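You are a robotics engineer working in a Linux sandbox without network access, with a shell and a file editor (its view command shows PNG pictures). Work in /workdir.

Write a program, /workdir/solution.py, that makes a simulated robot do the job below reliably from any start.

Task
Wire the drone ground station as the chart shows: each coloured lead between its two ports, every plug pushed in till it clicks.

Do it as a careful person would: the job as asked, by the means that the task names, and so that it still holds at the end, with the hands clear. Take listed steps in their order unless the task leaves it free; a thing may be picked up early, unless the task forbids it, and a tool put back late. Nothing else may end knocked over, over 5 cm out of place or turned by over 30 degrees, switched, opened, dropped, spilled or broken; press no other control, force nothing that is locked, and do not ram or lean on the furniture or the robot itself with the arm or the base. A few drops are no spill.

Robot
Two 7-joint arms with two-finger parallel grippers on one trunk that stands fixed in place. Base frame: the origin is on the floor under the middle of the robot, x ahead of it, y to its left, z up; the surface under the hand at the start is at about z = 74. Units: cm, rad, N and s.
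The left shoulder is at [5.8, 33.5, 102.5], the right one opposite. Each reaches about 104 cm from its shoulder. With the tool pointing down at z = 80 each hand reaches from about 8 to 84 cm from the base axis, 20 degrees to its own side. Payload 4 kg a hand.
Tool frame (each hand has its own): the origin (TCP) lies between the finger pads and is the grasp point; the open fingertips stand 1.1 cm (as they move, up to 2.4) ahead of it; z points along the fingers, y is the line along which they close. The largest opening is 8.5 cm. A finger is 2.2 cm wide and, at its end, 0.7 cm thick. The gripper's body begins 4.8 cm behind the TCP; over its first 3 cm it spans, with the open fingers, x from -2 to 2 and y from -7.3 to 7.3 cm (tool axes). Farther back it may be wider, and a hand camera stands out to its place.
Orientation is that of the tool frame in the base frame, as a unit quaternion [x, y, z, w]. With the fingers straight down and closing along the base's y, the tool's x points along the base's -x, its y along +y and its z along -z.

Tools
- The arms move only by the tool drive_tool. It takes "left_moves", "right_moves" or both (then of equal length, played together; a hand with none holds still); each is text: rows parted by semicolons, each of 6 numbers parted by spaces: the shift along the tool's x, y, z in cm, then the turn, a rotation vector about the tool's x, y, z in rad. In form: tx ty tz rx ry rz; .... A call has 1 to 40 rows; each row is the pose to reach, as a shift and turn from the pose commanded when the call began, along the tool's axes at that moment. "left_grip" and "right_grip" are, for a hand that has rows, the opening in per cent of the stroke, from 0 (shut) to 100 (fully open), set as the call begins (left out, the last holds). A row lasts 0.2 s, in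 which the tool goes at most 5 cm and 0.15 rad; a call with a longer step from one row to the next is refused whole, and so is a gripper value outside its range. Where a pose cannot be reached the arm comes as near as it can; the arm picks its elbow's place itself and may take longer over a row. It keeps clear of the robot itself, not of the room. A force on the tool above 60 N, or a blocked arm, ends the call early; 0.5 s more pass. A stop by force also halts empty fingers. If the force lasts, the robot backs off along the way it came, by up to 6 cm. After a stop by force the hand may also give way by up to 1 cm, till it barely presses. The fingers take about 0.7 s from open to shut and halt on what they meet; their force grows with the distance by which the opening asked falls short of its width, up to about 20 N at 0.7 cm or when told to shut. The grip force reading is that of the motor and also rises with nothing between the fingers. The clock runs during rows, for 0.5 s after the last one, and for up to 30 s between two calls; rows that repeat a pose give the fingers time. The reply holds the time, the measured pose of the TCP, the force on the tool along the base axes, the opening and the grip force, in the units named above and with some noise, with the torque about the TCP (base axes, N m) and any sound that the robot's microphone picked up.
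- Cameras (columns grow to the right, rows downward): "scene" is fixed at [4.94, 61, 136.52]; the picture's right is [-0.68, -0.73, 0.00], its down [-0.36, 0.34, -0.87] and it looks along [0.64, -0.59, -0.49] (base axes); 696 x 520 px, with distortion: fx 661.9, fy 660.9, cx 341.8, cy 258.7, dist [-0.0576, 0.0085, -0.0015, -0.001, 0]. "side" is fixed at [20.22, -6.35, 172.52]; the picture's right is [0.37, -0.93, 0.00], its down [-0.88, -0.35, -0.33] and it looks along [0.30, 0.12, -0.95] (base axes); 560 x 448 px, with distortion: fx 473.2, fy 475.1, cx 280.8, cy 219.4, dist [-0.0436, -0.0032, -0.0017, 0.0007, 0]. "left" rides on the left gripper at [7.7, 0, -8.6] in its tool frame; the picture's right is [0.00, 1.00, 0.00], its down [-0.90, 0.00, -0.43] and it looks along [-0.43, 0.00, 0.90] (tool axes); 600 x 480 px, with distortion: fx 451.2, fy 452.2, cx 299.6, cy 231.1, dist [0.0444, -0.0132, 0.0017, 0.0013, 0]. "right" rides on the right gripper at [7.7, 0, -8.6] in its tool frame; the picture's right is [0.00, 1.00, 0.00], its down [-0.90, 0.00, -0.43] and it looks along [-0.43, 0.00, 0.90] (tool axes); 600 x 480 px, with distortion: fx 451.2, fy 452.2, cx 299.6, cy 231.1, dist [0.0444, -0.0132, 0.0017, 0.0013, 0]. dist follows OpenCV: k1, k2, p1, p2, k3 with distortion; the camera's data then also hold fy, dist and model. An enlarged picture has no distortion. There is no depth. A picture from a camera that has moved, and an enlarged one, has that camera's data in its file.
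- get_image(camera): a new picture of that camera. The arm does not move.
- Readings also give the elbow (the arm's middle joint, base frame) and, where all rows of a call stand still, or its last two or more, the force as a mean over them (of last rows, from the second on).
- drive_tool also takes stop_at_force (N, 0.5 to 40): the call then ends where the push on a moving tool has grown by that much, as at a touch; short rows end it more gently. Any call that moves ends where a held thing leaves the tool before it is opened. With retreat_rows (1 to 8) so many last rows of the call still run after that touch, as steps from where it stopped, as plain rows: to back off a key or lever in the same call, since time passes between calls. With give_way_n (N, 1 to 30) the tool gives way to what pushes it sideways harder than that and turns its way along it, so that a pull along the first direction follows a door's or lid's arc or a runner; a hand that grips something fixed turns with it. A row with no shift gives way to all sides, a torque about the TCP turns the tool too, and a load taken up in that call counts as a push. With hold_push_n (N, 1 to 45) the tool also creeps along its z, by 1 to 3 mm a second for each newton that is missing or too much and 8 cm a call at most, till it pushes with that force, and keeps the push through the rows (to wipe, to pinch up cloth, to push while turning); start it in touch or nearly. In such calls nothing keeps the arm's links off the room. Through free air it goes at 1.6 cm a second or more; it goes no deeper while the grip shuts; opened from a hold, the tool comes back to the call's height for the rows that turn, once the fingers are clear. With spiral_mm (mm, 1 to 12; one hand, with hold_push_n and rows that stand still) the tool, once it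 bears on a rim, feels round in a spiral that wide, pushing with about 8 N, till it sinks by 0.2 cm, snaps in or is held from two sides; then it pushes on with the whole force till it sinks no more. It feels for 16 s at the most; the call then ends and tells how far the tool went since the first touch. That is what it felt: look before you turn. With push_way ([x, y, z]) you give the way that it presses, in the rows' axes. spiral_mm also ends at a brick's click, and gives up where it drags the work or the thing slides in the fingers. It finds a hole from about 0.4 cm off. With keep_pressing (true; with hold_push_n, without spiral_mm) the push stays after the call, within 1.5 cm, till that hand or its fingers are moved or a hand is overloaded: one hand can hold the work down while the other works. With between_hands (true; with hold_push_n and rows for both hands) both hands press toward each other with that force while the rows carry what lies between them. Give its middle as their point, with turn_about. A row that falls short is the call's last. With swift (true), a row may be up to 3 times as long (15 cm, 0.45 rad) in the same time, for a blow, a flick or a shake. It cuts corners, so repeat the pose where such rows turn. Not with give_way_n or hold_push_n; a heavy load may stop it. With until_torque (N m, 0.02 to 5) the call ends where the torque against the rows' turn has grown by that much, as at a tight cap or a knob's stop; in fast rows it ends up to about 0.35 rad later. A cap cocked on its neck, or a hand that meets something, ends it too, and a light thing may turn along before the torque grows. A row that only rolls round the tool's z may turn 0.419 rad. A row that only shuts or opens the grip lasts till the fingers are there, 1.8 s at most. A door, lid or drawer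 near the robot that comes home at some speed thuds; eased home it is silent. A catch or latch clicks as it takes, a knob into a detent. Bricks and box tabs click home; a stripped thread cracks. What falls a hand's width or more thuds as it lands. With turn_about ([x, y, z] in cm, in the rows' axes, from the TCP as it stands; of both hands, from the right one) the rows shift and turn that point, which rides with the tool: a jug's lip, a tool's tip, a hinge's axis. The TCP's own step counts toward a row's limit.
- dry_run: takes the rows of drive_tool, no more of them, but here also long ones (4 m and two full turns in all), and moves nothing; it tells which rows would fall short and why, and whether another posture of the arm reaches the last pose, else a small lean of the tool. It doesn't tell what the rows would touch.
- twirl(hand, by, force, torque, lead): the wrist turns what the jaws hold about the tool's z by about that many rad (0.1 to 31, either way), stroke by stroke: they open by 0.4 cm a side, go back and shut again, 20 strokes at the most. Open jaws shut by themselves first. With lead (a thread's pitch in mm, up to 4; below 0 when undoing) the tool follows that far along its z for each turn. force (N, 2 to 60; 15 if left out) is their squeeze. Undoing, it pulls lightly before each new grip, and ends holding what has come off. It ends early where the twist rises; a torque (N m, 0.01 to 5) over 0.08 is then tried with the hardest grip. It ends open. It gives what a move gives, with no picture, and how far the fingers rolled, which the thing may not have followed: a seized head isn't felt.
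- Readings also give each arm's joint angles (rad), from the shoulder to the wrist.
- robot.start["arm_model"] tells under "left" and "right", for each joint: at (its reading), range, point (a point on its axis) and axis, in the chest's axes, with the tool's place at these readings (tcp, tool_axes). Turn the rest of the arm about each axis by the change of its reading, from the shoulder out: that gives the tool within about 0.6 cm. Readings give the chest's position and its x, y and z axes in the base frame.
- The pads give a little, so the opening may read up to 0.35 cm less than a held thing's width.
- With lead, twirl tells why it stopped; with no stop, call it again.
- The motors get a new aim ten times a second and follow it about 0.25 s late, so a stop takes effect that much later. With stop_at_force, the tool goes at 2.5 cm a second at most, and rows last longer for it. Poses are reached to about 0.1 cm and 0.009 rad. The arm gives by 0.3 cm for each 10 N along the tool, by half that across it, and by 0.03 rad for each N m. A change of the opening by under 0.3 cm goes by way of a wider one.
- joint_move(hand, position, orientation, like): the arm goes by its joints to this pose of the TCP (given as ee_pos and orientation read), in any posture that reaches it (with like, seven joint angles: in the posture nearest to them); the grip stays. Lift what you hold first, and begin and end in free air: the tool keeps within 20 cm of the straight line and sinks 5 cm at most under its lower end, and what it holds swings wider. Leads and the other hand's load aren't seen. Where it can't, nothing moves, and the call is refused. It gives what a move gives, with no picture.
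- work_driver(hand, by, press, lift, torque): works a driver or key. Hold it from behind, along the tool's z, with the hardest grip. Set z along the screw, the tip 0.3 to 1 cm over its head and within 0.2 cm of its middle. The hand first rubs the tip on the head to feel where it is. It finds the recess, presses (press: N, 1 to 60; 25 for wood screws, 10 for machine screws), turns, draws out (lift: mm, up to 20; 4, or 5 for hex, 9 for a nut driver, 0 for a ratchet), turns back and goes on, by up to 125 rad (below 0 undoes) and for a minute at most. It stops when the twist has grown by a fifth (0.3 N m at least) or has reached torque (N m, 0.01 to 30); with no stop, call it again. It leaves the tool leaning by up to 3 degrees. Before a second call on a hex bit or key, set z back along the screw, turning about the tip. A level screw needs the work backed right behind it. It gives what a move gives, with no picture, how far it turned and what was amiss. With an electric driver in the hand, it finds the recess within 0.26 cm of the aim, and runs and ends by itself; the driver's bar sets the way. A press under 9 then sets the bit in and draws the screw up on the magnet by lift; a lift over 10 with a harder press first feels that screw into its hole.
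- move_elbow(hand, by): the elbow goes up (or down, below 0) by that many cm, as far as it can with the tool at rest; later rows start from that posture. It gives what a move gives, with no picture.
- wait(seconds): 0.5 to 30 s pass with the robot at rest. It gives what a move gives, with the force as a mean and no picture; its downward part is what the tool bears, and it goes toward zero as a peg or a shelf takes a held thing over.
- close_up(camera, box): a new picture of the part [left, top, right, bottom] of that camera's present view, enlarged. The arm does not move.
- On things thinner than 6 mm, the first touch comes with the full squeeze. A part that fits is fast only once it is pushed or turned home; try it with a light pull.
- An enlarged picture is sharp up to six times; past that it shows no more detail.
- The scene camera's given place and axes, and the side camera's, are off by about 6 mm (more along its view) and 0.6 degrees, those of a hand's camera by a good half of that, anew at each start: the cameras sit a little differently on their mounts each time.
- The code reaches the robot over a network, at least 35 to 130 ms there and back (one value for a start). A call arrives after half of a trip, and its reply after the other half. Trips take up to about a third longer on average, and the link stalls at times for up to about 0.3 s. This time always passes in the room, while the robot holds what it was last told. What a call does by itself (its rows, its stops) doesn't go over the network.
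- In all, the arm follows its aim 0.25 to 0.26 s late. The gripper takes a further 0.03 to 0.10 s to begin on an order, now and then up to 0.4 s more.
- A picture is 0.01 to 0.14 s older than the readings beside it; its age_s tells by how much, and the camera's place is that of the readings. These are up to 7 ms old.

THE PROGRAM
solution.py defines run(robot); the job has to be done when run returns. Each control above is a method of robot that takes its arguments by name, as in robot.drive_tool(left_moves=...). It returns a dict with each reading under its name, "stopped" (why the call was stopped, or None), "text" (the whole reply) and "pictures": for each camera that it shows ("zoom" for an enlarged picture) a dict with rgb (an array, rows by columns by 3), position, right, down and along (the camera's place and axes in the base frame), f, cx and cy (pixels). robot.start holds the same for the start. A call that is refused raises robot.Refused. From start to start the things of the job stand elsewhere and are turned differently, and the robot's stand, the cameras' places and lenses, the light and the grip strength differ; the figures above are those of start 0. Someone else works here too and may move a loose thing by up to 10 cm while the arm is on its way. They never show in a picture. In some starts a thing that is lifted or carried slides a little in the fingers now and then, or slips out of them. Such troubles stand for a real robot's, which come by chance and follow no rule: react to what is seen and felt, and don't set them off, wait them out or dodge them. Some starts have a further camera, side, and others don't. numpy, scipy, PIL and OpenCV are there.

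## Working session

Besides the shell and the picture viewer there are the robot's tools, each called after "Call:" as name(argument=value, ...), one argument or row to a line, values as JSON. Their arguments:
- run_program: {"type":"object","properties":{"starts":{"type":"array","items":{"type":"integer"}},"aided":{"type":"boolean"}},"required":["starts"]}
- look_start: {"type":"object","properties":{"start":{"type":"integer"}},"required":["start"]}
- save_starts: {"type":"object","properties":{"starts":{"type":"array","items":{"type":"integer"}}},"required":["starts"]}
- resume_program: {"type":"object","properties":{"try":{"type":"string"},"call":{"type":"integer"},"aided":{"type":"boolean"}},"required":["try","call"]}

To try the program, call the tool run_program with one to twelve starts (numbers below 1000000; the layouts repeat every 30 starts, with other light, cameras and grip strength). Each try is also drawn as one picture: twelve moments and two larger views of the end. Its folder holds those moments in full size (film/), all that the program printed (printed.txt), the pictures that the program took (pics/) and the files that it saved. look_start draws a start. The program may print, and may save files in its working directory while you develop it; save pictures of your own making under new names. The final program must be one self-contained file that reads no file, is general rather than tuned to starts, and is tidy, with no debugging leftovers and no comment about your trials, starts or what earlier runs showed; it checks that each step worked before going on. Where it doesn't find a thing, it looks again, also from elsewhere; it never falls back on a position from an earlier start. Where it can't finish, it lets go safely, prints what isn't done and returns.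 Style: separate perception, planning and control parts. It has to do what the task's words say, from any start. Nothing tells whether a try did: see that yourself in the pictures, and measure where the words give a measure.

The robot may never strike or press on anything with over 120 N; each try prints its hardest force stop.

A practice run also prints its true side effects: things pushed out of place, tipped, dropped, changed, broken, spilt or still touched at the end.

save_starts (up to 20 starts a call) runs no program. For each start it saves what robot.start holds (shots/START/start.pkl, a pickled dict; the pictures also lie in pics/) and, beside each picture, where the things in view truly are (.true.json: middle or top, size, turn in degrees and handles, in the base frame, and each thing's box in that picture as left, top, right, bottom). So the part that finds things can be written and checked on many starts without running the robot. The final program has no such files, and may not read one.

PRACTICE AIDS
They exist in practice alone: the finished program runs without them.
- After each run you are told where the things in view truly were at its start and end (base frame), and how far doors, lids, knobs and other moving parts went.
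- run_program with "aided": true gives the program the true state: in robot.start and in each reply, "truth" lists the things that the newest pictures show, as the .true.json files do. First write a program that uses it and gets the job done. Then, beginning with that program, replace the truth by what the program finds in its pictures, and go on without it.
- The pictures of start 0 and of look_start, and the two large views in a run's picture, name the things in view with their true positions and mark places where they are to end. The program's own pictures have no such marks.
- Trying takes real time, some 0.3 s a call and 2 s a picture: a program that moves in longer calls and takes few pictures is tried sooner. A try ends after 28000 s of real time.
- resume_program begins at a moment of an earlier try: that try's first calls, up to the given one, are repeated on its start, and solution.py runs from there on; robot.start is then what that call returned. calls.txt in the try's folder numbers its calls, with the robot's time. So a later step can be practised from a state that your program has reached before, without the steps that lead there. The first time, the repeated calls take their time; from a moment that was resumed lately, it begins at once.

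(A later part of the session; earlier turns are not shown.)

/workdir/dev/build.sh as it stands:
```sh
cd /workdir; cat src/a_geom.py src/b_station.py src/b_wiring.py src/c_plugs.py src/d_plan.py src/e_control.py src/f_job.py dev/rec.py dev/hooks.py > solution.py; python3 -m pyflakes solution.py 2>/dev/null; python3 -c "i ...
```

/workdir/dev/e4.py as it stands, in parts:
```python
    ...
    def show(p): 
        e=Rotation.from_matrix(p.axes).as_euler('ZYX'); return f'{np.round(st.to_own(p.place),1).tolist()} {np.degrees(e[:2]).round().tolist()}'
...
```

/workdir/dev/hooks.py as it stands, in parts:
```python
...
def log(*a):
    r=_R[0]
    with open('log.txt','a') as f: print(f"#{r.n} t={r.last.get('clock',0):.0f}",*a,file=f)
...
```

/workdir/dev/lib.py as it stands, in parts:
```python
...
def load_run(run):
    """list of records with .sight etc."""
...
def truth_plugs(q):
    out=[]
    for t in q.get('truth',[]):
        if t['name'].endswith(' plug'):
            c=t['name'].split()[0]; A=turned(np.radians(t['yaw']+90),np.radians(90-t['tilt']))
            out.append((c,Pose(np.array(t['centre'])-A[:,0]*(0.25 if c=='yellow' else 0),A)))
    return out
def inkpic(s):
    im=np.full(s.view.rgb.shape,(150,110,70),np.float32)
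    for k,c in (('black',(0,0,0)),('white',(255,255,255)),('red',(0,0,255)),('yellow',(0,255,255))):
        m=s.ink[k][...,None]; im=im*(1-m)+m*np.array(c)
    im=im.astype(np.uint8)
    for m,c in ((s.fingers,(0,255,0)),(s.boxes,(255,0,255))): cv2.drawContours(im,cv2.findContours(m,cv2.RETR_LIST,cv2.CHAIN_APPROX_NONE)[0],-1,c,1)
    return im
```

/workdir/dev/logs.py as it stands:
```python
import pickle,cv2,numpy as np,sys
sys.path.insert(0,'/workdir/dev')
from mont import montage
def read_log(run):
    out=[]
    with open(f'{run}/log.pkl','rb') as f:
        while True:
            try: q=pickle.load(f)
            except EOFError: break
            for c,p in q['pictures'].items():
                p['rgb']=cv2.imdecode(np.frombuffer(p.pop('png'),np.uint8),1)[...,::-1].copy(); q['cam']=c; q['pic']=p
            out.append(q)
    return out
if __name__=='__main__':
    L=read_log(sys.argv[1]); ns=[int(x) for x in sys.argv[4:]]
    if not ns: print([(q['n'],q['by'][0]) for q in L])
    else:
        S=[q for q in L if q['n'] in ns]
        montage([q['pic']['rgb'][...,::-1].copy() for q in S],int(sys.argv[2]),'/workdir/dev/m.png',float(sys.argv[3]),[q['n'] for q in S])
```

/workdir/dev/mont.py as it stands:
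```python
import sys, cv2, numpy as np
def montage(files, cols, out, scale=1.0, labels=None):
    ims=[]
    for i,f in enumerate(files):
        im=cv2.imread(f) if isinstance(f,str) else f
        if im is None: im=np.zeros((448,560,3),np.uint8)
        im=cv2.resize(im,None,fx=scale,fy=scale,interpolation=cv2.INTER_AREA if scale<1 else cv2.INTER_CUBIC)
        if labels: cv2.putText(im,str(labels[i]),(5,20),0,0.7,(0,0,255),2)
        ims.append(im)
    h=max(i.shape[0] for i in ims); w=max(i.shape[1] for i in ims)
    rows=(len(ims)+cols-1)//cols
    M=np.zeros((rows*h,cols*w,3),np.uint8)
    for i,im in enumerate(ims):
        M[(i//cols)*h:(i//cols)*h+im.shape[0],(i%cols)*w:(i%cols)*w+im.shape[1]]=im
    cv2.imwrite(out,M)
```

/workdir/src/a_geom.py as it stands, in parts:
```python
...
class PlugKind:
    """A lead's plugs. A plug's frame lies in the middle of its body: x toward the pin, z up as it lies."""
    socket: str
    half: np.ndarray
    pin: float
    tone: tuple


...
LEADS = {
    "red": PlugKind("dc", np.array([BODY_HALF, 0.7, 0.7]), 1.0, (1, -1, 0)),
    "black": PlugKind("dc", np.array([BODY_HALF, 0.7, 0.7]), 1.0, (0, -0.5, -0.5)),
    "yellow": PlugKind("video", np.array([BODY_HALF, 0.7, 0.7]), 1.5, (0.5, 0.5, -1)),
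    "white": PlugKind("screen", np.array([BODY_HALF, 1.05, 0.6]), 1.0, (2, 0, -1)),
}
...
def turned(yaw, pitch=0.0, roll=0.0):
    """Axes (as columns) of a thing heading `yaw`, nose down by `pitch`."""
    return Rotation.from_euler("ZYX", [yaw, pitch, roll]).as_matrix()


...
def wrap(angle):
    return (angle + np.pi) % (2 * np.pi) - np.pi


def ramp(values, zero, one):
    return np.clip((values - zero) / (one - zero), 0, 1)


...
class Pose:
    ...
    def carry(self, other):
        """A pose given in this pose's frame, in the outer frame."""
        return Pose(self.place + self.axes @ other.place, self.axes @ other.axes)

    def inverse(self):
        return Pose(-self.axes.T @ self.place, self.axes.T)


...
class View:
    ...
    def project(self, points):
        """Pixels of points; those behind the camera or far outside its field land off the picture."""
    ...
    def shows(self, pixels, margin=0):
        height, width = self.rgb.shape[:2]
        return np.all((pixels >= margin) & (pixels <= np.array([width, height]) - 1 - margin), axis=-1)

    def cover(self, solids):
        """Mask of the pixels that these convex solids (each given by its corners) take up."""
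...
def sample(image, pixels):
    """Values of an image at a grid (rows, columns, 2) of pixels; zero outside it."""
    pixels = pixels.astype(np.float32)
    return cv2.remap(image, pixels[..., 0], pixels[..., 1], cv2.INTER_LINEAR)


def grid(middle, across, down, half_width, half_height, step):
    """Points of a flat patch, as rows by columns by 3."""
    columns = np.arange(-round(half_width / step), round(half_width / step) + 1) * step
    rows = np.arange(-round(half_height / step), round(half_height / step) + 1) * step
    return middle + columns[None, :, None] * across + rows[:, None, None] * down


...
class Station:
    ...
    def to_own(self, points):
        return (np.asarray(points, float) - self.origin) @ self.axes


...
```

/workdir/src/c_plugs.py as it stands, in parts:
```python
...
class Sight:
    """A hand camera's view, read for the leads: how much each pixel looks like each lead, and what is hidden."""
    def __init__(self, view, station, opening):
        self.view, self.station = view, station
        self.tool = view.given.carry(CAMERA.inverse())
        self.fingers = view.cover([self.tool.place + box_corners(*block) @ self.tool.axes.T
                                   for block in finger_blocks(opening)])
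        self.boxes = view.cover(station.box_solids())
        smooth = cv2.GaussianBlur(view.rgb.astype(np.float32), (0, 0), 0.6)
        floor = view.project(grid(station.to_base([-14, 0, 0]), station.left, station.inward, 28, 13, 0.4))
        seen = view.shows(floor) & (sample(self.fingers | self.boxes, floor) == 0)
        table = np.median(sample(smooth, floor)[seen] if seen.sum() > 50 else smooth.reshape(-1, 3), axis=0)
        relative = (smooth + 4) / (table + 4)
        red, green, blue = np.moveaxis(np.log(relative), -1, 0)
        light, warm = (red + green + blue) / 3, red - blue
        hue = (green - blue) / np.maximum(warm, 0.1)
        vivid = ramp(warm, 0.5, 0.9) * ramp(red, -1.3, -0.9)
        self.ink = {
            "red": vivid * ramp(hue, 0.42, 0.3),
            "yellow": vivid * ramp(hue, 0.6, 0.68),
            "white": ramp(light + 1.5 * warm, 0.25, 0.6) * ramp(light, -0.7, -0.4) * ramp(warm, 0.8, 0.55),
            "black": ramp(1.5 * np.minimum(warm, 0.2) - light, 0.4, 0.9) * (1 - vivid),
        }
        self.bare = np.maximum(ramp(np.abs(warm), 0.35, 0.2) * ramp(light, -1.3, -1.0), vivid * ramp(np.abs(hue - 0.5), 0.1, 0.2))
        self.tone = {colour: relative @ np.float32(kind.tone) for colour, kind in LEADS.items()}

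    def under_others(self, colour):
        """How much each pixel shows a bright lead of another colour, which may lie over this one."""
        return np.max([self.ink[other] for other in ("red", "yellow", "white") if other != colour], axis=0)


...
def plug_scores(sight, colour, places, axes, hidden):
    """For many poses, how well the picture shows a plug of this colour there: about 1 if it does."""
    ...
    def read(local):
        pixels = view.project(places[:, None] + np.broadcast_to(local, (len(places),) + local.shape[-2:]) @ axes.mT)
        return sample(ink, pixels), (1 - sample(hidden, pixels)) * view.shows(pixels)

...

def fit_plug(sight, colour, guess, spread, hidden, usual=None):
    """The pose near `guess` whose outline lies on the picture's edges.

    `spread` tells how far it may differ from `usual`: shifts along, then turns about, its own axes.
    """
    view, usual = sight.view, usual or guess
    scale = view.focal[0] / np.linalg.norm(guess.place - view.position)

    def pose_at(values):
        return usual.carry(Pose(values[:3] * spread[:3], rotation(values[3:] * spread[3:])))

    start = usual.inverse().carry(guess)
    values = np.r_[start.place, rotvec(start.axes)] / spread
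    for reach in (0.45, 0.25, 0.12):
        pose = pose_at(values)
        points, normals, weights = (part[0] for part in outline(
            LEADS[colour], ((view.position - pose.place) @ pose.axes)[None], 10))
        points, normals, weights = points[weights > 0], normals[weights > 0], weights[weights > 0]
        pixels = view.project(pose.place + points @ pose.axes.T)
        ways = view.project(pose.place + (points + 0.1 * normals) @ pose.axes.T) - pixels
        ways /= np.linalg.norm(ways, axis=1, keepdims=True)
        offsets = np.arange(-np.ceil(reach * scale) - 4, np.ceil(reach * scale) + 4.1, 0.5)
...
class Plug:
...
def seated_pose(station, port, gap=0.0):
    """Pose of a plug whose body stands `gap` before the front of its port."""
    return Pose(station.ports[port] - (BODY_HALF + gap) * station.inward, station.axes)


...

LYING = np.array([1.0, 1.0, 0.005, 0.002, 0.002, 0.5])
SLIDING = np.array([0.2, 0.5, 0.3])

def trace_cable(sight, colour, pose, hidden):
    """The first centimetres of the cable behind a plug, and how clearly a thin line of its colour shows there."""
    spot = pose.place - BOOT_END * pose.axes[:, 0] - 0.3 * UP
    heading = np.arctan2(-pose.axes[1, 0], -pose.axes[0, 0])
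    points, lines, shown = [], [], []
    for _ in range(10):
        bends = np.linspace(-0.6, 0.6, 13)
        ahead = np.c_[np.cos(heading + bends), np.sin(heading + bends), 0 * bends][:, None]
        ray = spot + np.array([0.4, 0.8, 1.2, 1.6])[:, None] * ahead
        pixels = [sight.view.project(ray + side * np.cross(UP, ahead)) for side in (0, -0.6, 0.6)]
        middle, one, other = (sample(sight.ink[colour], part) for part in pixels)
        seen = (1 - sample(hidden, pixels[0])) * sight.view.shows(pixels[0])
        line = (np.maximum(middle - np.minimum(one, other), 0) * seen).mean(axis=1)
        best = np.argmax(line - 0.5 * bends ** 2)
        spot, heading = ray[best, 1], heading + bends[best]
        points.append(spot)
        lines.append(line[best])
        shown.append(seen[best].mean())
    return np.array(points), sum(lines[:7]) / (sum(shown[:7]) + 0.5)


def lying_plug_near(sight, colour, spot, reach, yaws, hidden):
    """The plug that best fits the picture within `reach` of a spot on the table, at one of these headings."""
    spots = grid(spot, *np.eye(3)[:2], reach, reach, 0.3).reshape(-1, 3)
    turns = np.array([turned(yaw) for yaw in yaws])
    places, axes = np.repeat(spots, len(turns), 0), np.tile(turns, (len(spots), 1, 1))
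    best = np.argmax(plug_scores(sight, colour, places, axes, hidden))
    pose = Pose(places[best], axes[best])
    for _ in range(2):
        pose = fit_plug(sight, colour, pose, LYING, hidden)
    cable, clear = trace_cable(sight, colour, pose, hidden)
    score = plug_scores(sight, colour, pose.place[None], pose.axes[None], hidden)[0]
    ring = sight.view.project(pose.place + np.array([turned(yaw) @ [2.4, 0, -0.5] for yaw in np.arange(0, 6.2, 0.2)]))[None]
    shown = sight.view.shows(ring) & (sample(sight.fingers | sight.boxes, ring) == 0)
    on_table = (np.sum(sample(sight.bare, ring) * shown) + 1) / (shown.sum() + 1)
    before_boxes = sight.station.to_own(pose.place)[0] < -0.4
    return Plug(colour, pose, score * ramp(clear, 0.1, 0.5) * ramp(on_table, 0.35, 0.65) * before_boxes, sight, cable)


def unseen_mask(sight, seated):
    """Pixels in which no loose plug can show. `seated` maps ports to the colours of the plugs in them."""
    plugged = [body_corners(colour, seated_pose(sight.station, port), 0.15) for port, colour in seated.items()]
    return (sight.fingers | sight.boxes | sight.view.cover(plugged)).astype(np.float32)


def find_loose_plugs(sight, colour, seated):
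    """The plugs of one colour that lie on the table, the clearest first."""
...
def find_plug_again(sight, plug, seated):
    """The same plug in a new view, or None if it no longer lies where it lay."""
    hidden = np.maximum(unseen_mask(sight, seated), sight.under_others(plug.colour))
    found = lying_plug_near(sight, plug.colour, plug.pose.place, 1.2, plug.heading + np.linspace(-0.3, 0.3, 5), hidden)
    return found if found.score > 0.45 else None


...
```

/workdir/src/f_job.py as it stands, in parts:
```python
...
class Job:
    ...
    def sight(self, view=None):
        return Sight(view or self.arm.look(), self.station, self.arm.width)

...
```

View /workdir/dev/m.png

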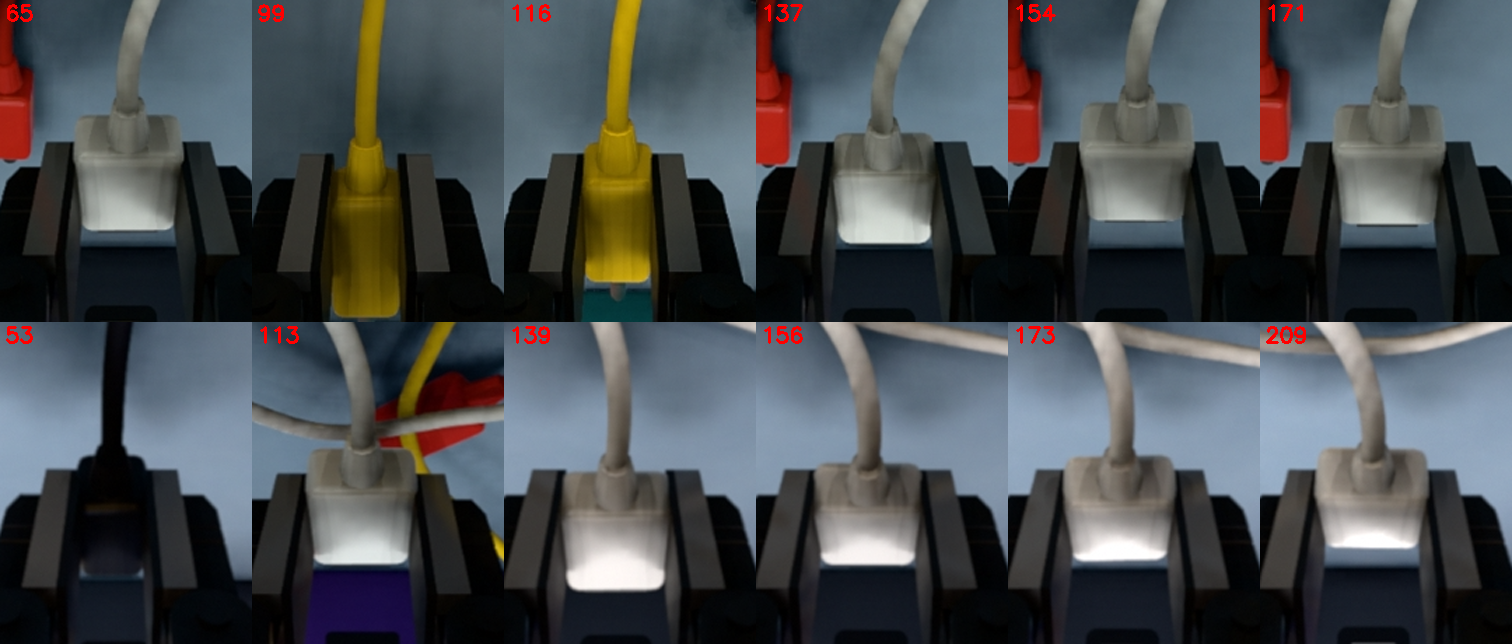

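```bash
cd /workdir; grep -n -o -E "^[0-9]+ .{0,60}|heard: [a-z ,]*" runs/010_start10/trace.txt | grep -B1 -E "pop|thud" | cut -c1-100; awk '$1>=330 && $1<=345' runs/010_start10/trace.txt | sed 's/\[[0-9]*\] //; s/ j \[[^]]*\]//' | cut -c1-200; cat > dev/show.py <<'EOF'
exec(open('dev/lib.py').read())
# usage: show.py mode cols scale run:n,n ...   mode: r(gb) i(nk) w(arm)
ims=[];lab=[]
for a in sys.argv[4:]:
    run,ns=a.split(':'); st,L=load_run(run)
    for n in map(int,ns.split(',')):
        n=min(L,key=lambda k:(abs(k-n),k)); q=L[n]; s=Sight(q['view'],st,q['w'])
        for m in sys.argv[1]:
            if m=='r': im=q['view'].rgb[...,::-1].copy()
            if m=='i': im=inkpic(s)
            if m=='w':
                lg=np.log(cv2.GaussianBlur(q['view'].rgb.astype(np.float32),(0,0),0.6)+4); w=lg[...,0]-lg[...,2]; w-=np.median(w)
                im=cv2.applyColorMap(np.clip(w*300+80,0,255).astype(np.uint8),cv2.COLORMAP_TURBO)
            ims.append(im); lab.append(n)
montage(ims,int(sys.argv[2]),'dev/m.png',float(sys.argv[3]),lab)
EOF
python3 dev/show.py riw 3 0.8 010_start3:147,314 010_start10:254,331
```

```text
339:339 [798] 530.2 drive r {} [51.16, 2.09, 80.56] F [0.8, 0.8, -1.
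339:heard: pop
330 518.2 drive r {'right_grip': 30.59} [54.04, 16.91, 85.03] F [-0.2, 0.1, 0.0] w 2.64 []
331 get_image r []
332 dry_run r ['every row is in reach']
333 520.6 drive r {'right_grip': 30.59} [56.63, 17.26, 79.78] F [0.4, 1.0, 0.6] w 2.64 []
334 522.8 drive r {'stop_at_force': 5} [57.58, 17.31, 76.86] F [0.4, -0.1, -0.5] w 2.64 []
335 524.3 drive r {'right_grip': 0.0} [57.58, 17.32, 76.89] F [-0.6, -0.2, 0.7] w 1.36 []
336 525.7 drive r {} [56.4, 17.14, 82.54] F [0.8, 0.4, -0.1] w 1.36 []
337 528.4 drive r {} [54.39, 2.39, 80.86] F [6.8, 8.1, -0.9] w 1.36 []
338 get_image r []
339 530.2 drive r {} [51.16, 2.09, 80.56] F [0.8, 0.8, -1.0] w 1.36 ['heard: pop']
340 get_image r []
341 533.0 drive r {} [64.01, 2.13, 79.66] F [1.1, 0.9, -1.0] w 1.36 []
342 533.9 drive r {} [64.16, 2.3, 79.85] F [0.1, 0.1, -1.2] w 1.36 []
343 536.3 drive r {'stop_at_force': 16} [65.42, 2.22, 79.9] F [-2.0, -0.9, 0.0] w 1.36 ['heard: snap', "stopped in row 9 (right hand): the force on the tool changed by as much as was asked; the comman
344 537.9 drive r {} [65.4, 2.16, 79.88] F [6.1, 1.7, -3.4] w 1.36 []
345 538.8 drive r {} [65.41, 2.18, 79.89] F [-0.3, -2.4, -1.6] w 1.36 []
```

View /workdir/dev/m.png

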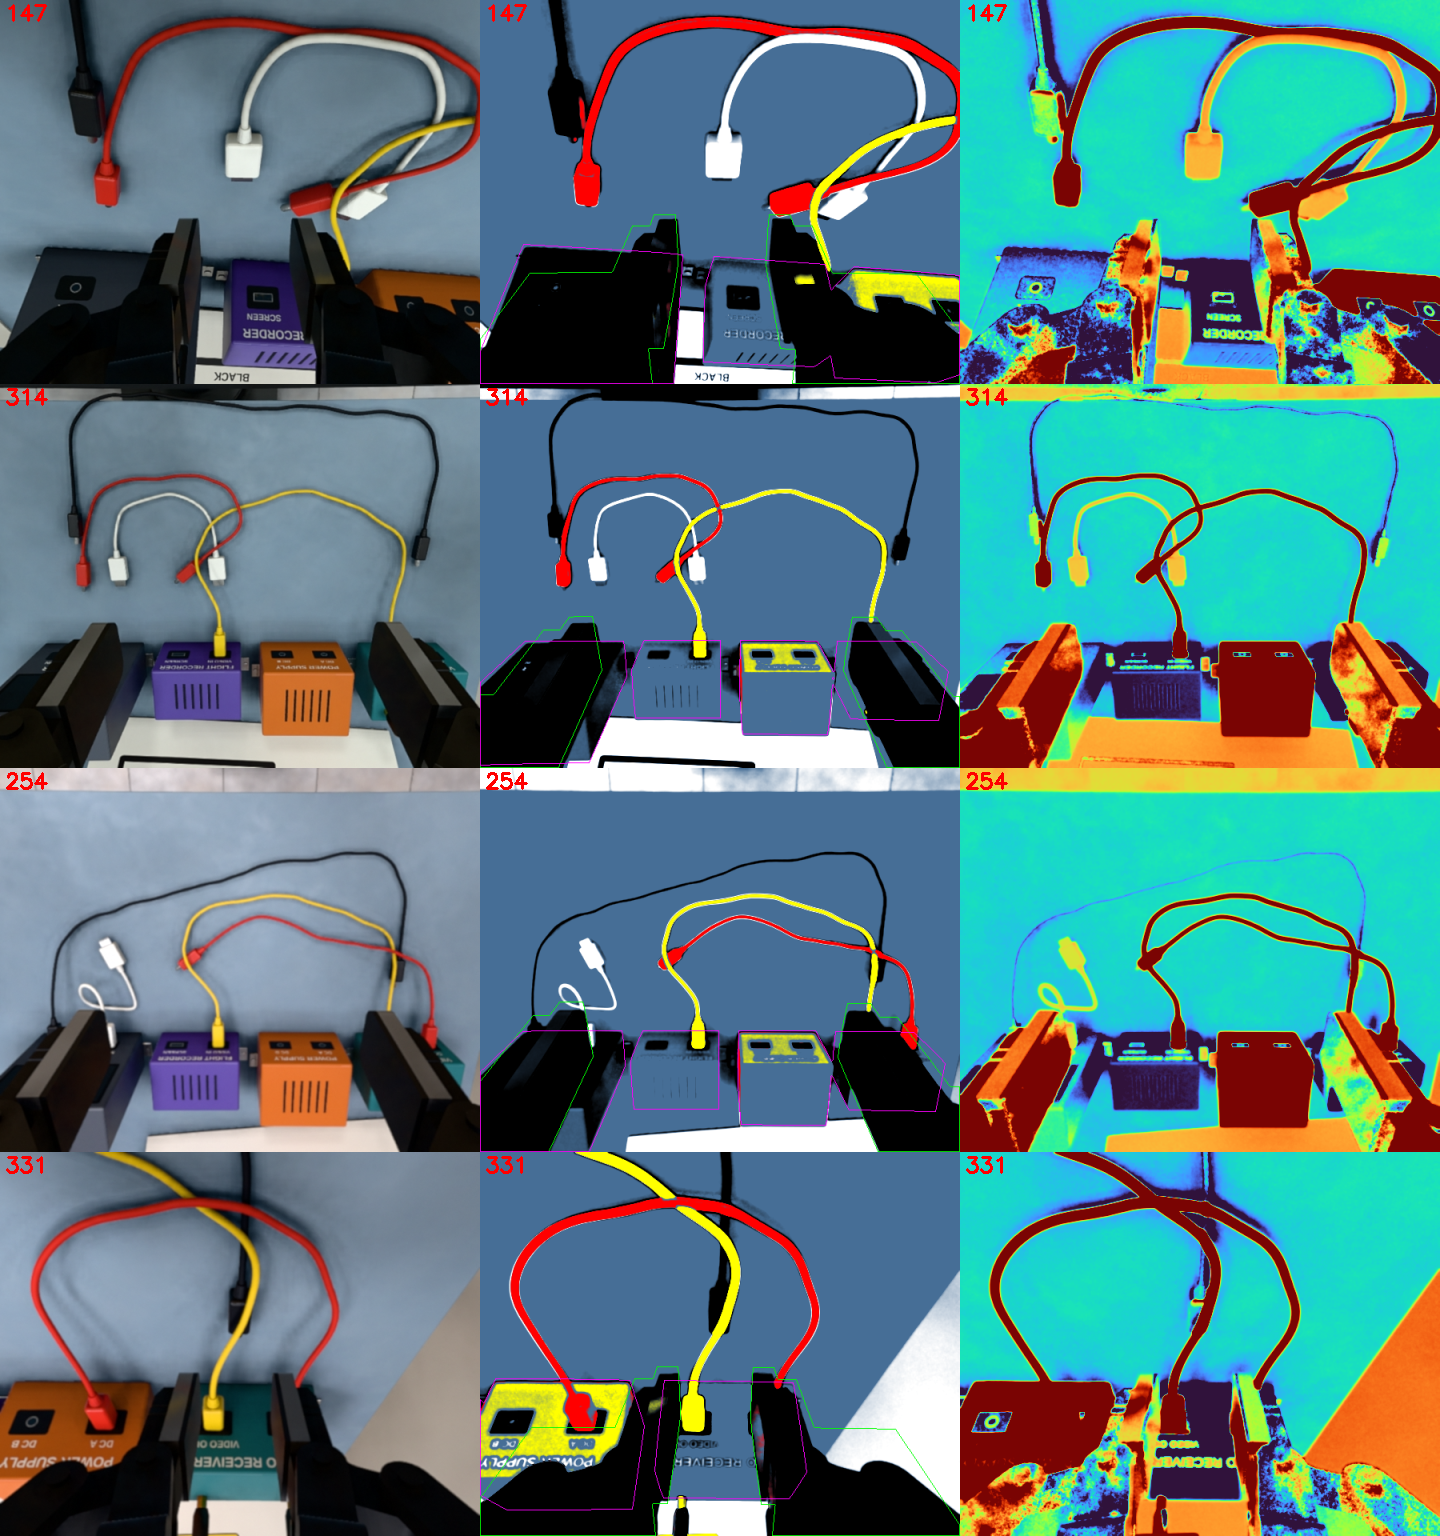

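```bash
cd /workdir; cat > dev/reg.py <<'EOF'
# regression of loose-plug finding on logged pictures
exec(open('dev/lib.py').read())
DBG=[]
from multiprocessing import Pool
def one(run):
    st,L=load_run(run); out=[]; errs=[]; last=None
    for n,q in L.items():
        if 'truth' not in q or 'view' not in q: continue
        by=q['by']; T=truth_plugs(q)
        if not ('survey' in by or 'choose_and_hover' in by): continue
        s=Sight(q['view'],st,q['w'])
        seated={k:c for c,p in T for k in range(8) if np.linalg.norm(seated_pose(st,k).place-p.place)<0.6}
        T=[(c,p) for c,p in T if st.to_own(p.place)[2]<3]
        sig=str([p.place.round(0).tolist() for c,p in T])+str(q['view'].position.round(-1))
        if sig in [x for x in errs if isinstance(x,str)]: continue
        errs.append(sig)
        def cmp(kind,c,f,tp):
            d=tp.inverse().carry(f.pose); a=np.degrees(wrap(f.heading-np.arctan2(tp.axes[1,0],tp.axes[0,0])))
            flat=abs(st.to_own(tp.place)[2]-LEADS[c].half[2])<0.16 and abs(tp.axes[2,0])<0.06
            errs.append((kind,c,d.place[0],d.place[1],a,f.score,flat))
            if abs(d.place[0])>0.45 or abs(d.place[1])>0.35 or abs(a)>10: out.append(f'{run}:{n} {kind} OFF {c} {d.place[:2].round(2)} {a:.0f} s{f.score:.2f} z{st.to_own(tp.place)[2]:.1f} pitch{np.degrees(-tp.axes[2,0]):.0f}')
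        if 'survey' in by:
            for c in LEADS:
                F=find_loose_plugs(s,c,seated); TP=[p for cc,p in T if cc==c]
                for f in F:
                    tp=min(TP,key=lambda p:np.linalg.norm(p.place-f.pose.place),default=None)
                    if tp is None or np.linalg.norm(tp.place-f.pose.place)>2: out.append(f'{run}:{n} FALSE {c} {f.score:.2f} {st.to_own(f.pose.place).round()}')
                    else: cmp('survey',c,f,tp)
                for tp in TP:
                    px=s.view.project(tp.place)
                    if not any(np.linalg.norm(tp.place-f.pose.place)<2 for f in F) and s.view.shows(px,15) and not s.fingers[int(px[1]),int(px[0])]: out.append(f'{run}:{n} MISS {c} {st.to_own(tp.place).round(1)} pitch{np.degrees(-tp.axes[2,0]):.0f}')
        elif T:
            aim=s.tool.place+11.4*s.tool.axes[:,2]
            c,tp=min(T,key=lambda x:np.linalg.norm(x[1].place-aim))
            if np.linalg.norm(tp.place-aim)>2.5: continue
            g=Pose(np.r_[tp.place[:2]+[0.3,-0.2],st.table_z+LEADS[c].half[2]],turned(np.arctan2(tp.axes[1,0],tp.axes[0,0])+0.05))
            f=find_plug_again(s,Plug(c,g,1),seated)
            if f is None: out.append(f'{run}:{n} LOST {c}')
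            else: cmp('hover',c,f,tp)
    return out,[e for e in errs if not isinstance(e,str)]
if __name__=='__main__':
    runs=[os.path.basename(r) for a in sys.argv[1:] for r in sorted(glob.glob(f'runs/{a}*'))]
    R=Pool(2).map(one,runs); out=sum((r[0] for r in R),[]); errs=sum((r[1] for r in R),[])
    print('\n'.join(out[:int(os.environ.get('N',45))])); print({k:sum(k in o for o in out) for k in ('FALSE','MISS','OFF','LOST')})
    for kind in ('survey','hover'):
        for c in LEADS:
            E=np.array([e[2:6] for e in errs if e[:2]==(kind,c) and e[6]])
            if len(E): print(kind,c,len(E),'mean',np.median(E,0).round(2),'p90',np.percentile(np.abs(E[:,:3]),90,axis=0).round(2),'s10',np.percentile(E[:,3],10).round(2))
EOF
sed -i 's/run=glob.glob(f.\/workdir\/runs\/{run}\*.)\[0\]/run=sorted(glob.glob(f"\/workdir\/runs\/{run}*"))[0]/' dev/lib.py; time python3 dev/reg.py 010
```

```text
010_start0:24 FALSE black 0.69 [-32.  -4.   1.]
010_start0:24 FALSE black 0.68 [-32.  -0.   1.]
010_start0:24 FALSE white 0.67 [-31. -25.   1.]
010_start0:24 FALSE white 0.58 [-31.   6.   1.]
010_start0:24 FALSE white 0.57 [-31. -15.   1.]
010_start0:24 FALSE white 0.55 [-31.   9.   1.]
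010_start0:24 FALSE white 0.53 [-31.  -8.   1.]
010_start0:43 FALSE black 0.71 [-32.   0.   1.]
010_start0:43 FALSE black 0.68 [-32.  -4.   1.]
010_start0:43 FALSE white 0.77 [-31.  -9.   1.]
010_start0:43 FALSE white 0.76 [-31.   6.   1.]
010_start0:43 FALSE white 0.69 [-31. -15.   1.]
010_start0:43 FALSE white 0.68 [-31.  14.   1.]
010_start0:43 FALSE white 0.67 [-31.   9.   1.]
010_start0:65 FALSE black 0.73 [-32.   0.   1.]
010_start0:65 FALSE black 0.69 [-32.  -4.   1.]
010_start0:65 FALSE black 0.64 [-22.  -4.   1.]
010_start0:65 FALSE white 0.79 [-31. -26.   1.]
010_start0:65 FALSE white 0.76 [-31.   6.   1.]
010_start0:65 FALSE white 0.74 [-31. -10.   1.]
010_start0:65 FALSE white 0.67 [-31.   9.   1.]
010_start0:65 FALSE white 0.67 [-31.  16.   1.]
010_start0:86 FALSE black 0.66 [-32.  -0.   1.]
010_start0:86 FALSE black 0.65 [-32.  -4.   1.]
010_start0:86 FALSE yellow 0.51 [-13.  -8.   1.]
010_start0:86 FALSE white 0.86 [-31. -26.   1.]
010_start0:86 FALSE white 0.77 [-31. -10.   1.]
010_start0:86 FALSE white 0.75 [-31.   6.   1.]
010_start0:86 FALSE white 0.70 [-31. -20.   1.]
010_start0:86 FALSE white 0.66 [-31.   9.   1.]
010_start0:86 FALSE white 0.55 [-31.  20.   1.]
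010_start0:114 FALSE black 0.69 [-31.  -4.   1.]
010_start0:114 FALSE black 0.62 [-31.  -0.   1.]
010_start0:114 FALSE white 0.76 [-31.   6.   1.]
010_start0:114 FALSE white 0.67 [-31.   9.   1.]
010_start0:114 FALSE white 0.67 [-31. -15.   1.]
010_start0:114 FALSE white 0.66 [-31.  13.   1.]
010_start0:114 FALSE white 0.64 [-31. -13.   1.]
010_start0:133 FALSE black 0.70 [-31.   0.   1.]
010_start0:133 FALSE black 0.68 [-31.  -4.   1.]
010_start0:133 FALSE white 0.81 [-31. -25.   1.]
010_start0:133 FALSE white 0.75 [-31.   6.   1.]
010_start0:133 FALSE white 0.73 [-31. -10.   1.]
010_start0:133 FALSE white 0.68 [-31.  15.   1.]
010_start0:133 FALSE white 0.67 [-31.   9.   1.]
{'FALSE': 272, 'MISS': 16, 'OFF': 15, 'LOST': 0}
survey red 37 mean [-0.01  0.03  0.5   0.91] p90 [0.11 0.11 1.42] s10 0.8
survey black 53 mean [0.01 0.02 0.38 0.82] p90 [0.08 0.12 2.47] s10 0.76
survey yellow 22 mean [0.03 0.04 0.25 0.92] p90 [0.09 0.14 2.92] s10 0.91
survey white 69 mean [ 0.14 -0.    0.08  0.87] p90 [0.26 0.2  5.38] s10 0.75
hover red 5 mean [-0.02 -0.04 -0.47  0.91] p90 [0.05 0.11 0.69] s10 0.87
hover black 6 mean [ 0.01  0.01 -0.01  0.9 ] p90 [0.05 0.08 0.76] s10 0.86
hover yellow 7 mean [0.03 0.04 0.23 0.91] p90 [0.04 0.14 0.42] s10 0.91
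hover white 15 mean [ 0.31  0.1  -0.03  0.85] p90 [0.86 0.15 0.72] s10 0.78
real	0m45.632s
user	1m5.979s
sys	0m1.449s
```

```bash
cd /workdir; python3 - <<'EOF'
s=open('src/c_plugs.py').read()
a=s.index("        self.bare ="); b=s.index("    def under_others")
s=s[:a]+'''        self.bare = np.maximum(ramp(warm, 0.18, 0.08) * ramp(light, -1.3, -1.0), vivid * ramp(np.abs(hue - 0.5), 0.1, 0.2))
        self.tone = {"red": relative @ np.float32([1, -1, 0]), "yellow": relative @ np.float32([0.5, 0.5, -1]),
                     "white": 2.5 * np.minimum(warm, 0.6) + 0.4 * light, "black": relative @ np.float32([0, -0.5, -0.5])}

'''+s[b:]
s=s.replace("np.maximum(middle - np.minimum(one, other), 0)","np.maximum(middle - np.maximum(one, other), 0)").replace("for side in (0, -0.6, 0.6)]","for side in (0, -0.7, 0.7)]")
open('src/c_plugs.py','w').write(s)
g=open('src/a_geom.py').read()
import re
g=g.replace("    tone: tuple\n","")
g=re.sub(r", (1\.[05]), \([^)]*\)\),\n",r", \1),\n",g)
open('src/a_geom.py','w').write(g)
EOF
grep -n PlugKind src/a_geom.py; time python3 dev/reg.py 010
```

```text
37:class PlugKind:
46:    "red": PlugKind("dc", np.array([BODY_HALF, 0.7, 0.7]), 1.0),
47:    "black": PlugKind("dc", np.array([BODY_HALF, 0.7, 0.7]), 1.0),
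48:    "yellow": PlugKind("video", np.array([BODY_HALF, 0.7, 0.7]), 1.5),
49:    "white": PlugKind("screen", np.array([BODY_HALF, 1.05, 0.6]), 1.0),
010_start0:24 FALSE black 0.55 [-32.  -4.   1.]
010_start0:24 FALSE black 0.47 [-32.  -0.   1.]
010_start0:43 FALSE black 0.71 [-32.   0.   1.]
010_start0:43 FALSE black 0.68 [-32.  -4.   1.]
010_start0:43 FALSE white 0.65 [-31.   9.   1.]
010_start0:43 FALSE white 0.65 [-31. -16.   1.]
010_start0:43 FALSE white 0.61 [-31.  -9.   1.]
010_start0:43 FALSE white 0.58 [-31.  14.   1.]
010_start0:43 FALSE white 0.51 [-31.   7.   1.]
010_start0:65 FALSE black 0.71 [-32.   0.   1.]
010_start0:65 FALSE black 0.66 [-32.  -4.   1.]
010_start0:65 FALSE black 0.64 [-22.  -4.   1.]
010_start0:86 FALSE yellow 0.51 [-13.  -8.   1.]
010_start0:114 FALSE black 0.69 [-31.  -4.   1.]
010_start0:114 FALSE black 0.62 [-31.  -0.   1.]
010_start0:114 FALSE white 0.78 [-31.  10.   1.]
010_start0:114 FALSE white 0.75 [-31. -13.   1.]
010_start0:114 FALSE white 0.68 [-31.   6.   1.]
010_start0:114 FALSE white 0.66 [-31. -16.   1.]
010_start0:114 FALSE white 0.52 [-31.  13.   1.]
010_start0:133 FALSE black 0.70 [-31.   0.   1.]
010_start0:133 FALSE black 0.68 [-31.  -4.   1.]
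010_start0:133 FALSE white 0.78 [-31. -25.   1.]
010_start0:133 FALSE white 0.67 [-31. -15.   1.]
010_start0:133 FALSE white 0.61 [-31.   7.   1.]
010_start0:133 FALSE white 0.58 [-31. -10.   1.]
010_start0:133 FALSE white 0.54 [-31.  15.   1.]
010_start0:154 FALSE black 0.66 [-32.   0.   1.]
010_start0:154 FALSE black 0.66 [-32.  -4.   1.]
010_start0:154 MISS black [-5.3 19.6  0.7] pitch-0
010_start0:196 FALSE black 0.47 [-32.   1.   1.]
010_start0:215 FALSE black 0.68 [-32.   0.   1.]
010_start0:215 FALSE black 0.61 [-32.  -4.   1.]
010_start10:43 MISS white [-5.5  5.5  0.6] pitch0
010_start10:64 FALSE red 0.49 [-21.  -3.   1.]
010_start10:64 FALSE black 0.61 [-20.  -6.   1.]
010_start10:84 FALSE yellow 0.52 [-10.  -8.   1.]
010_start10:103 FALSE yellow 0.55 [-10.  -6.   1.]
010_start10:128 FALSE yellow 0.71 [-17.  -5.   1.]
010_start10:128 FALSE yellow 0.59 [-11.  -7.   1.]
010_start10:146 FALSE yellow 0.55 [-11.  -7.   1.]
010_start10:149 hover OFF white [-0.46  0.04] 1 s0.69 z0.9 pitch3
010_start10:163 FALSE yellow 0.53 [-11.  -7.   1.]
010_start10:180 FALSE yellow 0.53 [-11.  -7.   1.]
010_start10:183 hover OFF white [ 0.56 -0.01] -3 s0.83 z1.0 pitch14
{'FALSE': 106, 'MISS': 15, 'OFF': 4, 'LOST': 0}
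survey red 37 mean [-0.01  0.03  0.5   0.91] p90 [0.11 0.11 1.42] s10 0.8
survey black 52 mean [0.01 0.02 0.4  0.82] p90 [0.08 0.12 2.44] s10 0.76
survey yellow 22 mean [0.03 0.04 0.25 0.92] p90 [0.09 0.14 2.92] s10 0.91
survey white 71 mean [-0.03  0.06  0.49  0.84] p90 [0.15 0.17 1.93] s10 0.73
hover red 5 mean [-0.02 -0.04 -0.47  0.91] p90 [0.05 0.11 0.69] s10 0.87
hover black 6 mean [ 0.01  0.01 -0.01  0.9 ] p90 [0.05 0.08 0.76] s10 0.86
hover yellow 7 mean [0.03 0.04 0.23 0.91] p90 [0.04 0.14 0.42] s10 0.91
hover white 15 mean [0.03 0.11 0.09 0.85] p90 [0.2  0.15 1.21] s10 0.82
real	0m45.388s
user	1m5.813s
sys	0m1.418s
```

```bash
cd /workdir; python3 - <<'EOF'
s=open('src/c_plugs.py').read()
s=s.replace('''        return np.max([self.ink[other] for other in ("red", "yellow", "white") if other != colour], axis=0)
''','''        return 0.8 * np.max([self.ink[other] for other in ("red", "yellow", "white") if other != colour], axis=0)
''')
s=s.replace('''        self.tone = {"red"''','''        self.off_table = self.beyond((np.abs(warm) < 0.1) & (np.abs(light + 0.2) < 0.5))
        self.tone = {"red"''')
s=s.replace('''    def under_others''','''    def beyond(self, plain):
        """Mask of all that lies outside the table top, whose plain parts are given."""
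        patches, _ = ndimage.label(ndimage.binary_opening(plain & ((self.fingers | self.boxes) == 0), np.ones((7, 7))))
        sizes = np.bincount(patches.ravel())
        points = np.argwhere((patches > 0) & (sizes[patches] > 0.01 * plain.size))[:, ::-1]
        mask = np.ones(plain.shape, np.uint8)
        return cv2.fillConvexPoly(mask, cv2.convexHull(points.astype(np.int32)), 0) if len(points) else mask

    def under_others''')
s=s.replace("return (sight.fingers | sight.boxes | sight.view.cover(plugged))","return (sight.fingers | sight.boxes | sight.off_table | sight.view.cover(plugged))")
open('src/c_plugs.py','w').write(s)
EOF
time python3 dev/reg.py 010
```

```text
010_start0:65 FALSE black 0.58 [-22.  -4.   1.]
010_start0:154 MISS black [-5.3 19.6  0.7] pitch-0
010_start10:43 MISS white [-5.5  5.5  0.6] pitch0
010_start10:103 FALSE yellow 0.48 [-10.  -6.   1.]
010_start10:128 FALSE yellow 0.55 [-11.  -7.   1.]
010_start10:149 hover OFF white [-0.46  0.04] 1 s0.69 z0.9 pitch3
010_start10:183 hover OFF white [ 0.56 -0.01] -3 s0.83 z1.0 pitch14
010_start10:219 hover OFF white [0.46 0.1 ] -2 s0.88 z0.9 pitch11
010_start10:238 hover OFF white [ 0.56 -0.04] 1 s0.89 z1.0 pitch14
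010_start10:300 MISS white [ -9.8 -13.3   1.2] pitch1
010_start10:349 MISS white [ -9.8 -13.3   1.2] pitch1
010_start3:28 MISS white [-4.6  5.1  0.6] pitch-0
010_start3:55 FALSE black 0.46 [-31.  -6.   1.]
010_start3:86 survey OFF black [-0.02  0.06] -179 s0.54 z0.7 pitch0
010_start3:144 FALSE yellow 0.46 [-12.  -6.   1.]
010_start3:195 FALSE yellow 0.50 [-11.  -7.   1.]
010_start3:364 FALSE yellow 0.55 [-10.  -6.   1.]
010_start3:364 FALSE yellow 0.51 [-12.  -6.   1.]
010_start3:385 FALSE yellow 0.46 [-12.  -6.   1.]
010_start3:402 MISS white [-8.9 -5.   0.6] pitch-0
010_start3:423 MISS white [-10.5 -21.    0.6] pitch0
010_start3:442 MISS red [-20.9  15.3   0.9] pitch-2
010_start3:442 FALSE black 0.60 [-15.  11.   1.]
010_start3:444 MISS red [-20.9  15.3   0.9] pitch-2
010_start3:448 MISS red [-20.9  15.3   0.9] pitch-2
010_start3:448 FALSE black 0.48 [-15.  11.   1.]
010_start3:467 MISS red [-20.9  15.3   0.9] pitch-2
010_start3:467 FALSE black 0.54 [-15.  11.   1.]
010_start3:469 MISS red [-20.9  15.3   0.9] pitch-2
010_start3:469 FALSE black 0.57 [-15.  11.   1.]
010_start3:469 MISS white [-11.7  -6.2   0.6] pitch0
010_start3:473 MISS red [-20.9  15.3   0.9] pitch-2
{'FALSE': 13, 'MISS': 14, 'OFF': 5, 'LOST': 0}
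survey red 37 mean [-0.01  0.03  0.51  0.91] p90 [0.11 0.11 1.42] s10 0.76
survey black 53 mean [0.01 0.02 0.43 0.82] p90 [0.08 0.12 2.47] s10 0.69
survey yellow 22 mean [0.03 0.04 0.25 0.92] p90 [0.09 0.14 3.01] s10 0.91
survey white 71 mean [-0.03  0.08  0.49  0.84] p90 [0.15 0.17 1.93] s10 0.73
hover red 5 mean [-0.02 -0.04 -0.47  0.91] p90 [0.05 0.11 0.68] s10 0.86
hover black 6 mean [ 0.01  0.01 -0.01  0.9 ] p90 [0.05 0.08 0.76] s10 0.83
hover yellow 7 mean [0.03 0.04 0.23 0.91] p90 [0.04 0.14 0.42] s10 0.91
hover white 15 mean [0.03 0.11 0.14 0.85] p90 [0.2  0.15 1.21] s10 0.84
real	0m34.273s
user	0m48.566s
sys	0m1.502s
```

```bash
cd /workdir; python3 - <<'EOF'
s=open('src/c_plugs.py').read()
a=s.index("def lying_plug_near"); b=s.index("def unseen_mask")
s=s[:a]+'''def judge_plug(sight, colour, pose, hidden):
    """The plug that fits near this pose, scored by its outline, by its cable and by the bare table round it."""
    for _ in range(2):
        pose = fit_plug(sight, colour, pose, hidden)
    cable, clear = trace_cable(sight, colour, pose, hidden)
    ring = sight.view.project(pose.place + np.array([turned(yaw) @ [2.4, 0, -0.5] for yaw in np.arange(0, 6.2, 0.2)]))[None]
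    shown = sight.view.shows(ring) & (sample(sight.fingers | sight.boxes, ring) == 0)
    on_table = (np.sum(sample(sight.bare, ring) * shown) + 1) / (shown.sum() + 1)
    before_boxes = sight.station.to_own(pose.place)[0] < -0.4
    score = plug_scores(sight, colour, pose.place[None], pose.axes[None], hidden)[0]
    return Plug(colour, pose, score * ramp(clear, 0.05, 0.5) * ramp(on_table, 0.3, 0.6) * before_boxes, sight, cable)


def lying_plug_near(sight, colour, spot, reach, yaws, hidden):
    """The plug that best fits the picture within `reach` of a spot on the table, at one of these headings."""
    spots = grid(spot, *np.eye(3)[:2], reach, reach, 0.3).reshape(-1, 3)
    turns = np.array([turned(yaw) for yaw in yaws])
    places, axes = np.repeat(spots, len(turns), 0), np.tile(turns, (len(spots), 1, 1))
    scores = plug_scores(sight, colour, places, axes, hidden)
    best = np.argmax(scores)
    other_way = np.argmax(scores - 9 * (axes[:, :, 0] @ axes[best, :, 0] > 0))
    plugs = [judge_plug(sight, colour, Pose(places[index], axes[index]), hidden) for index in {best, other_way}]
    return max(plugs, key=lambda plug: plug.score)


'''+s[b:]
a=s.index("def fit_plug"); b=s.index("    for reach in (0.45")
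s=s[:a]+'''def fit_plug(sight, colour, guess, hidden):
    """The pose on the table, near `guess`, whose outline lies on the picture's edges."""
    view, values = sight.view, np.zeros(3)
    scale = view.focal[0] / np.linalg.norm(guess.place - view.position)

    def pose_at(trial):
        return guess.carry(Pose(np.array([trial[0], trial[1], 0.0]), turned(0.5 * trial[2])))

'''+s[b:]
s=s.replace("LYING = np.array([1.0, 1.0, 0.005, 0.002, 0.002, 0.5])\n","")
open('src/c_plugs.py','w').write(s)
EOF
time python3 dev/reg.py 010
```

```text
010_start0:65 FALSE black 0.58 [-22.  -4.   1.]
010_start0:65 FALSE black 0.56 [-18. -15.   1.]
010_start10:64 FALSE red 0.46 [-22.   2.   1.]
010_start10:103 FALSE yellow 0.48 [-10.  -6.   1.]
010_start10:128 FALSE yellow 0.55 [-11.  -7.   1.]
010_start10:149 hover OFF white [-0.46  0.04] 1 s0.69 z0.9 pitch3
010_start10:183 hover OFF white [ 0.57 -0.01] -3 s0.83 z1.0 pitch14
010_start10:219 hover OFF white [0.45 0.1 ] -2 s0.88 z0.9 pitch11
010_start10:238 hover OFF white [ 0.56 -0.04] 1 s0.89 z1.0 pitch14
010_start10:300 MISS white [ -9.8 -13.3   1.2] pitch1
010_start10:349 MISS white [ -9.8 -13.3   1.2] pitch1
010_start3:28 survey OFF white [0.04 0.78] 1 s0.70 z0.6 pitch-0
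010_start3:55 FALSE black 0.56 [-31.  -6.   1.]
010_start3:72 FALSE black 0.46 [-31.  -6.   1.]
010_start3:125 FALSE black 0.49 [-31.  -7.   1.]
010_start3:144 FALSE black 0.54 [-31.  -6.   1.]
010_start3:144 FALSE yellow 0.47 [-12.  -6.   1.]
010_start3:195 FALSE yellow 0.51 [-11.  -7.   1.]
010_start3:347 FALSE black 0.49 [-31.  -7.   1.]
010_start3:364 FALSE black 0.50 [-31.  -7.   1.]
010_start3:364 FALSE yellow 0.55 [-10.  -6.   1.]
010_start3:364 FALSE yellow 0.51 [-12.  -6.   1.]
010_start3:385 FALSE yellow 0.48 [-12.  -6.   1.]
010_start3:442 MISS red [-20.9  15.3   0.9] pitch-2
010_start3:442 FALSE black 0.60 [-15.  11.   1.]
010_start3:444 MISS red [-20.9  15.3   0.9] pitch-2
010_start3:446 FALSE black 0.46 [-14. -36.   1.]
010_start3:448 MISS red [-20.9  15.3   0.9] pitch-2
010_start3:448 FALSE black 0.47 [-15.  11.   1.]
010_start3:467 MISS red [-20.9  15.3   0.9] pitch-2
010_start3:467 FALSE black 0.54 [-15.  11.   1.]
010_start3:469 MISS red [-20.9  15.3   0.9] pitch-2
010_start3:469 FALSE black 0.57 [-15.  11.   1.]
010_start3:471 FALSE black 0.45 [-15. -36.   1.]
010_start3:473 MISS red [-20.9  15.3   0.9] pitch-2
010_start3:473 FALSE black 0.48 [-15.  11.   1.]
{'FALSE': 23, 'MISS': 8, 'OFF': 5, 'LOST': 0}
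survey red 37 mean [-0.01  0.03  0.5   0.91] p90 [0.11 0.11 1.44] s10 0.76
survey black 54 mean [0.01 0.02 0.45 0.82] p90 [0.08 0.12 2.42] s10 0.69
survey yellow 22 mean [0.02 0.04 0.26 0.92] p90 [0.09 0.14 2.96] s10 0.91
survey white 76 mean [-0.03  0.08  0.51  0.83] p90 [0.15 0.18 1.92] s10 0.72
hover red 5 mean [-0.02 -0.04 -0.47  0.91] p90 [0.05 0.11 0.69] s10 0.86
hover black 6 mean [ 0.01  0.01 -0.01  0.9 ] p90 [0.05 0.08 0.75] s10 0.83
hover yellow 7 mean [0.03 0.04 0.24 0.91] p90 [0.04 0.14 0.41] s10 0.91
hover white 15 mean [0.04 0.11 0.14 0.85] p90 [0.21 0.15 1.22] s10 0.84
real	0m40.423s
user	0m57.865s
sys	0m1.374s
```

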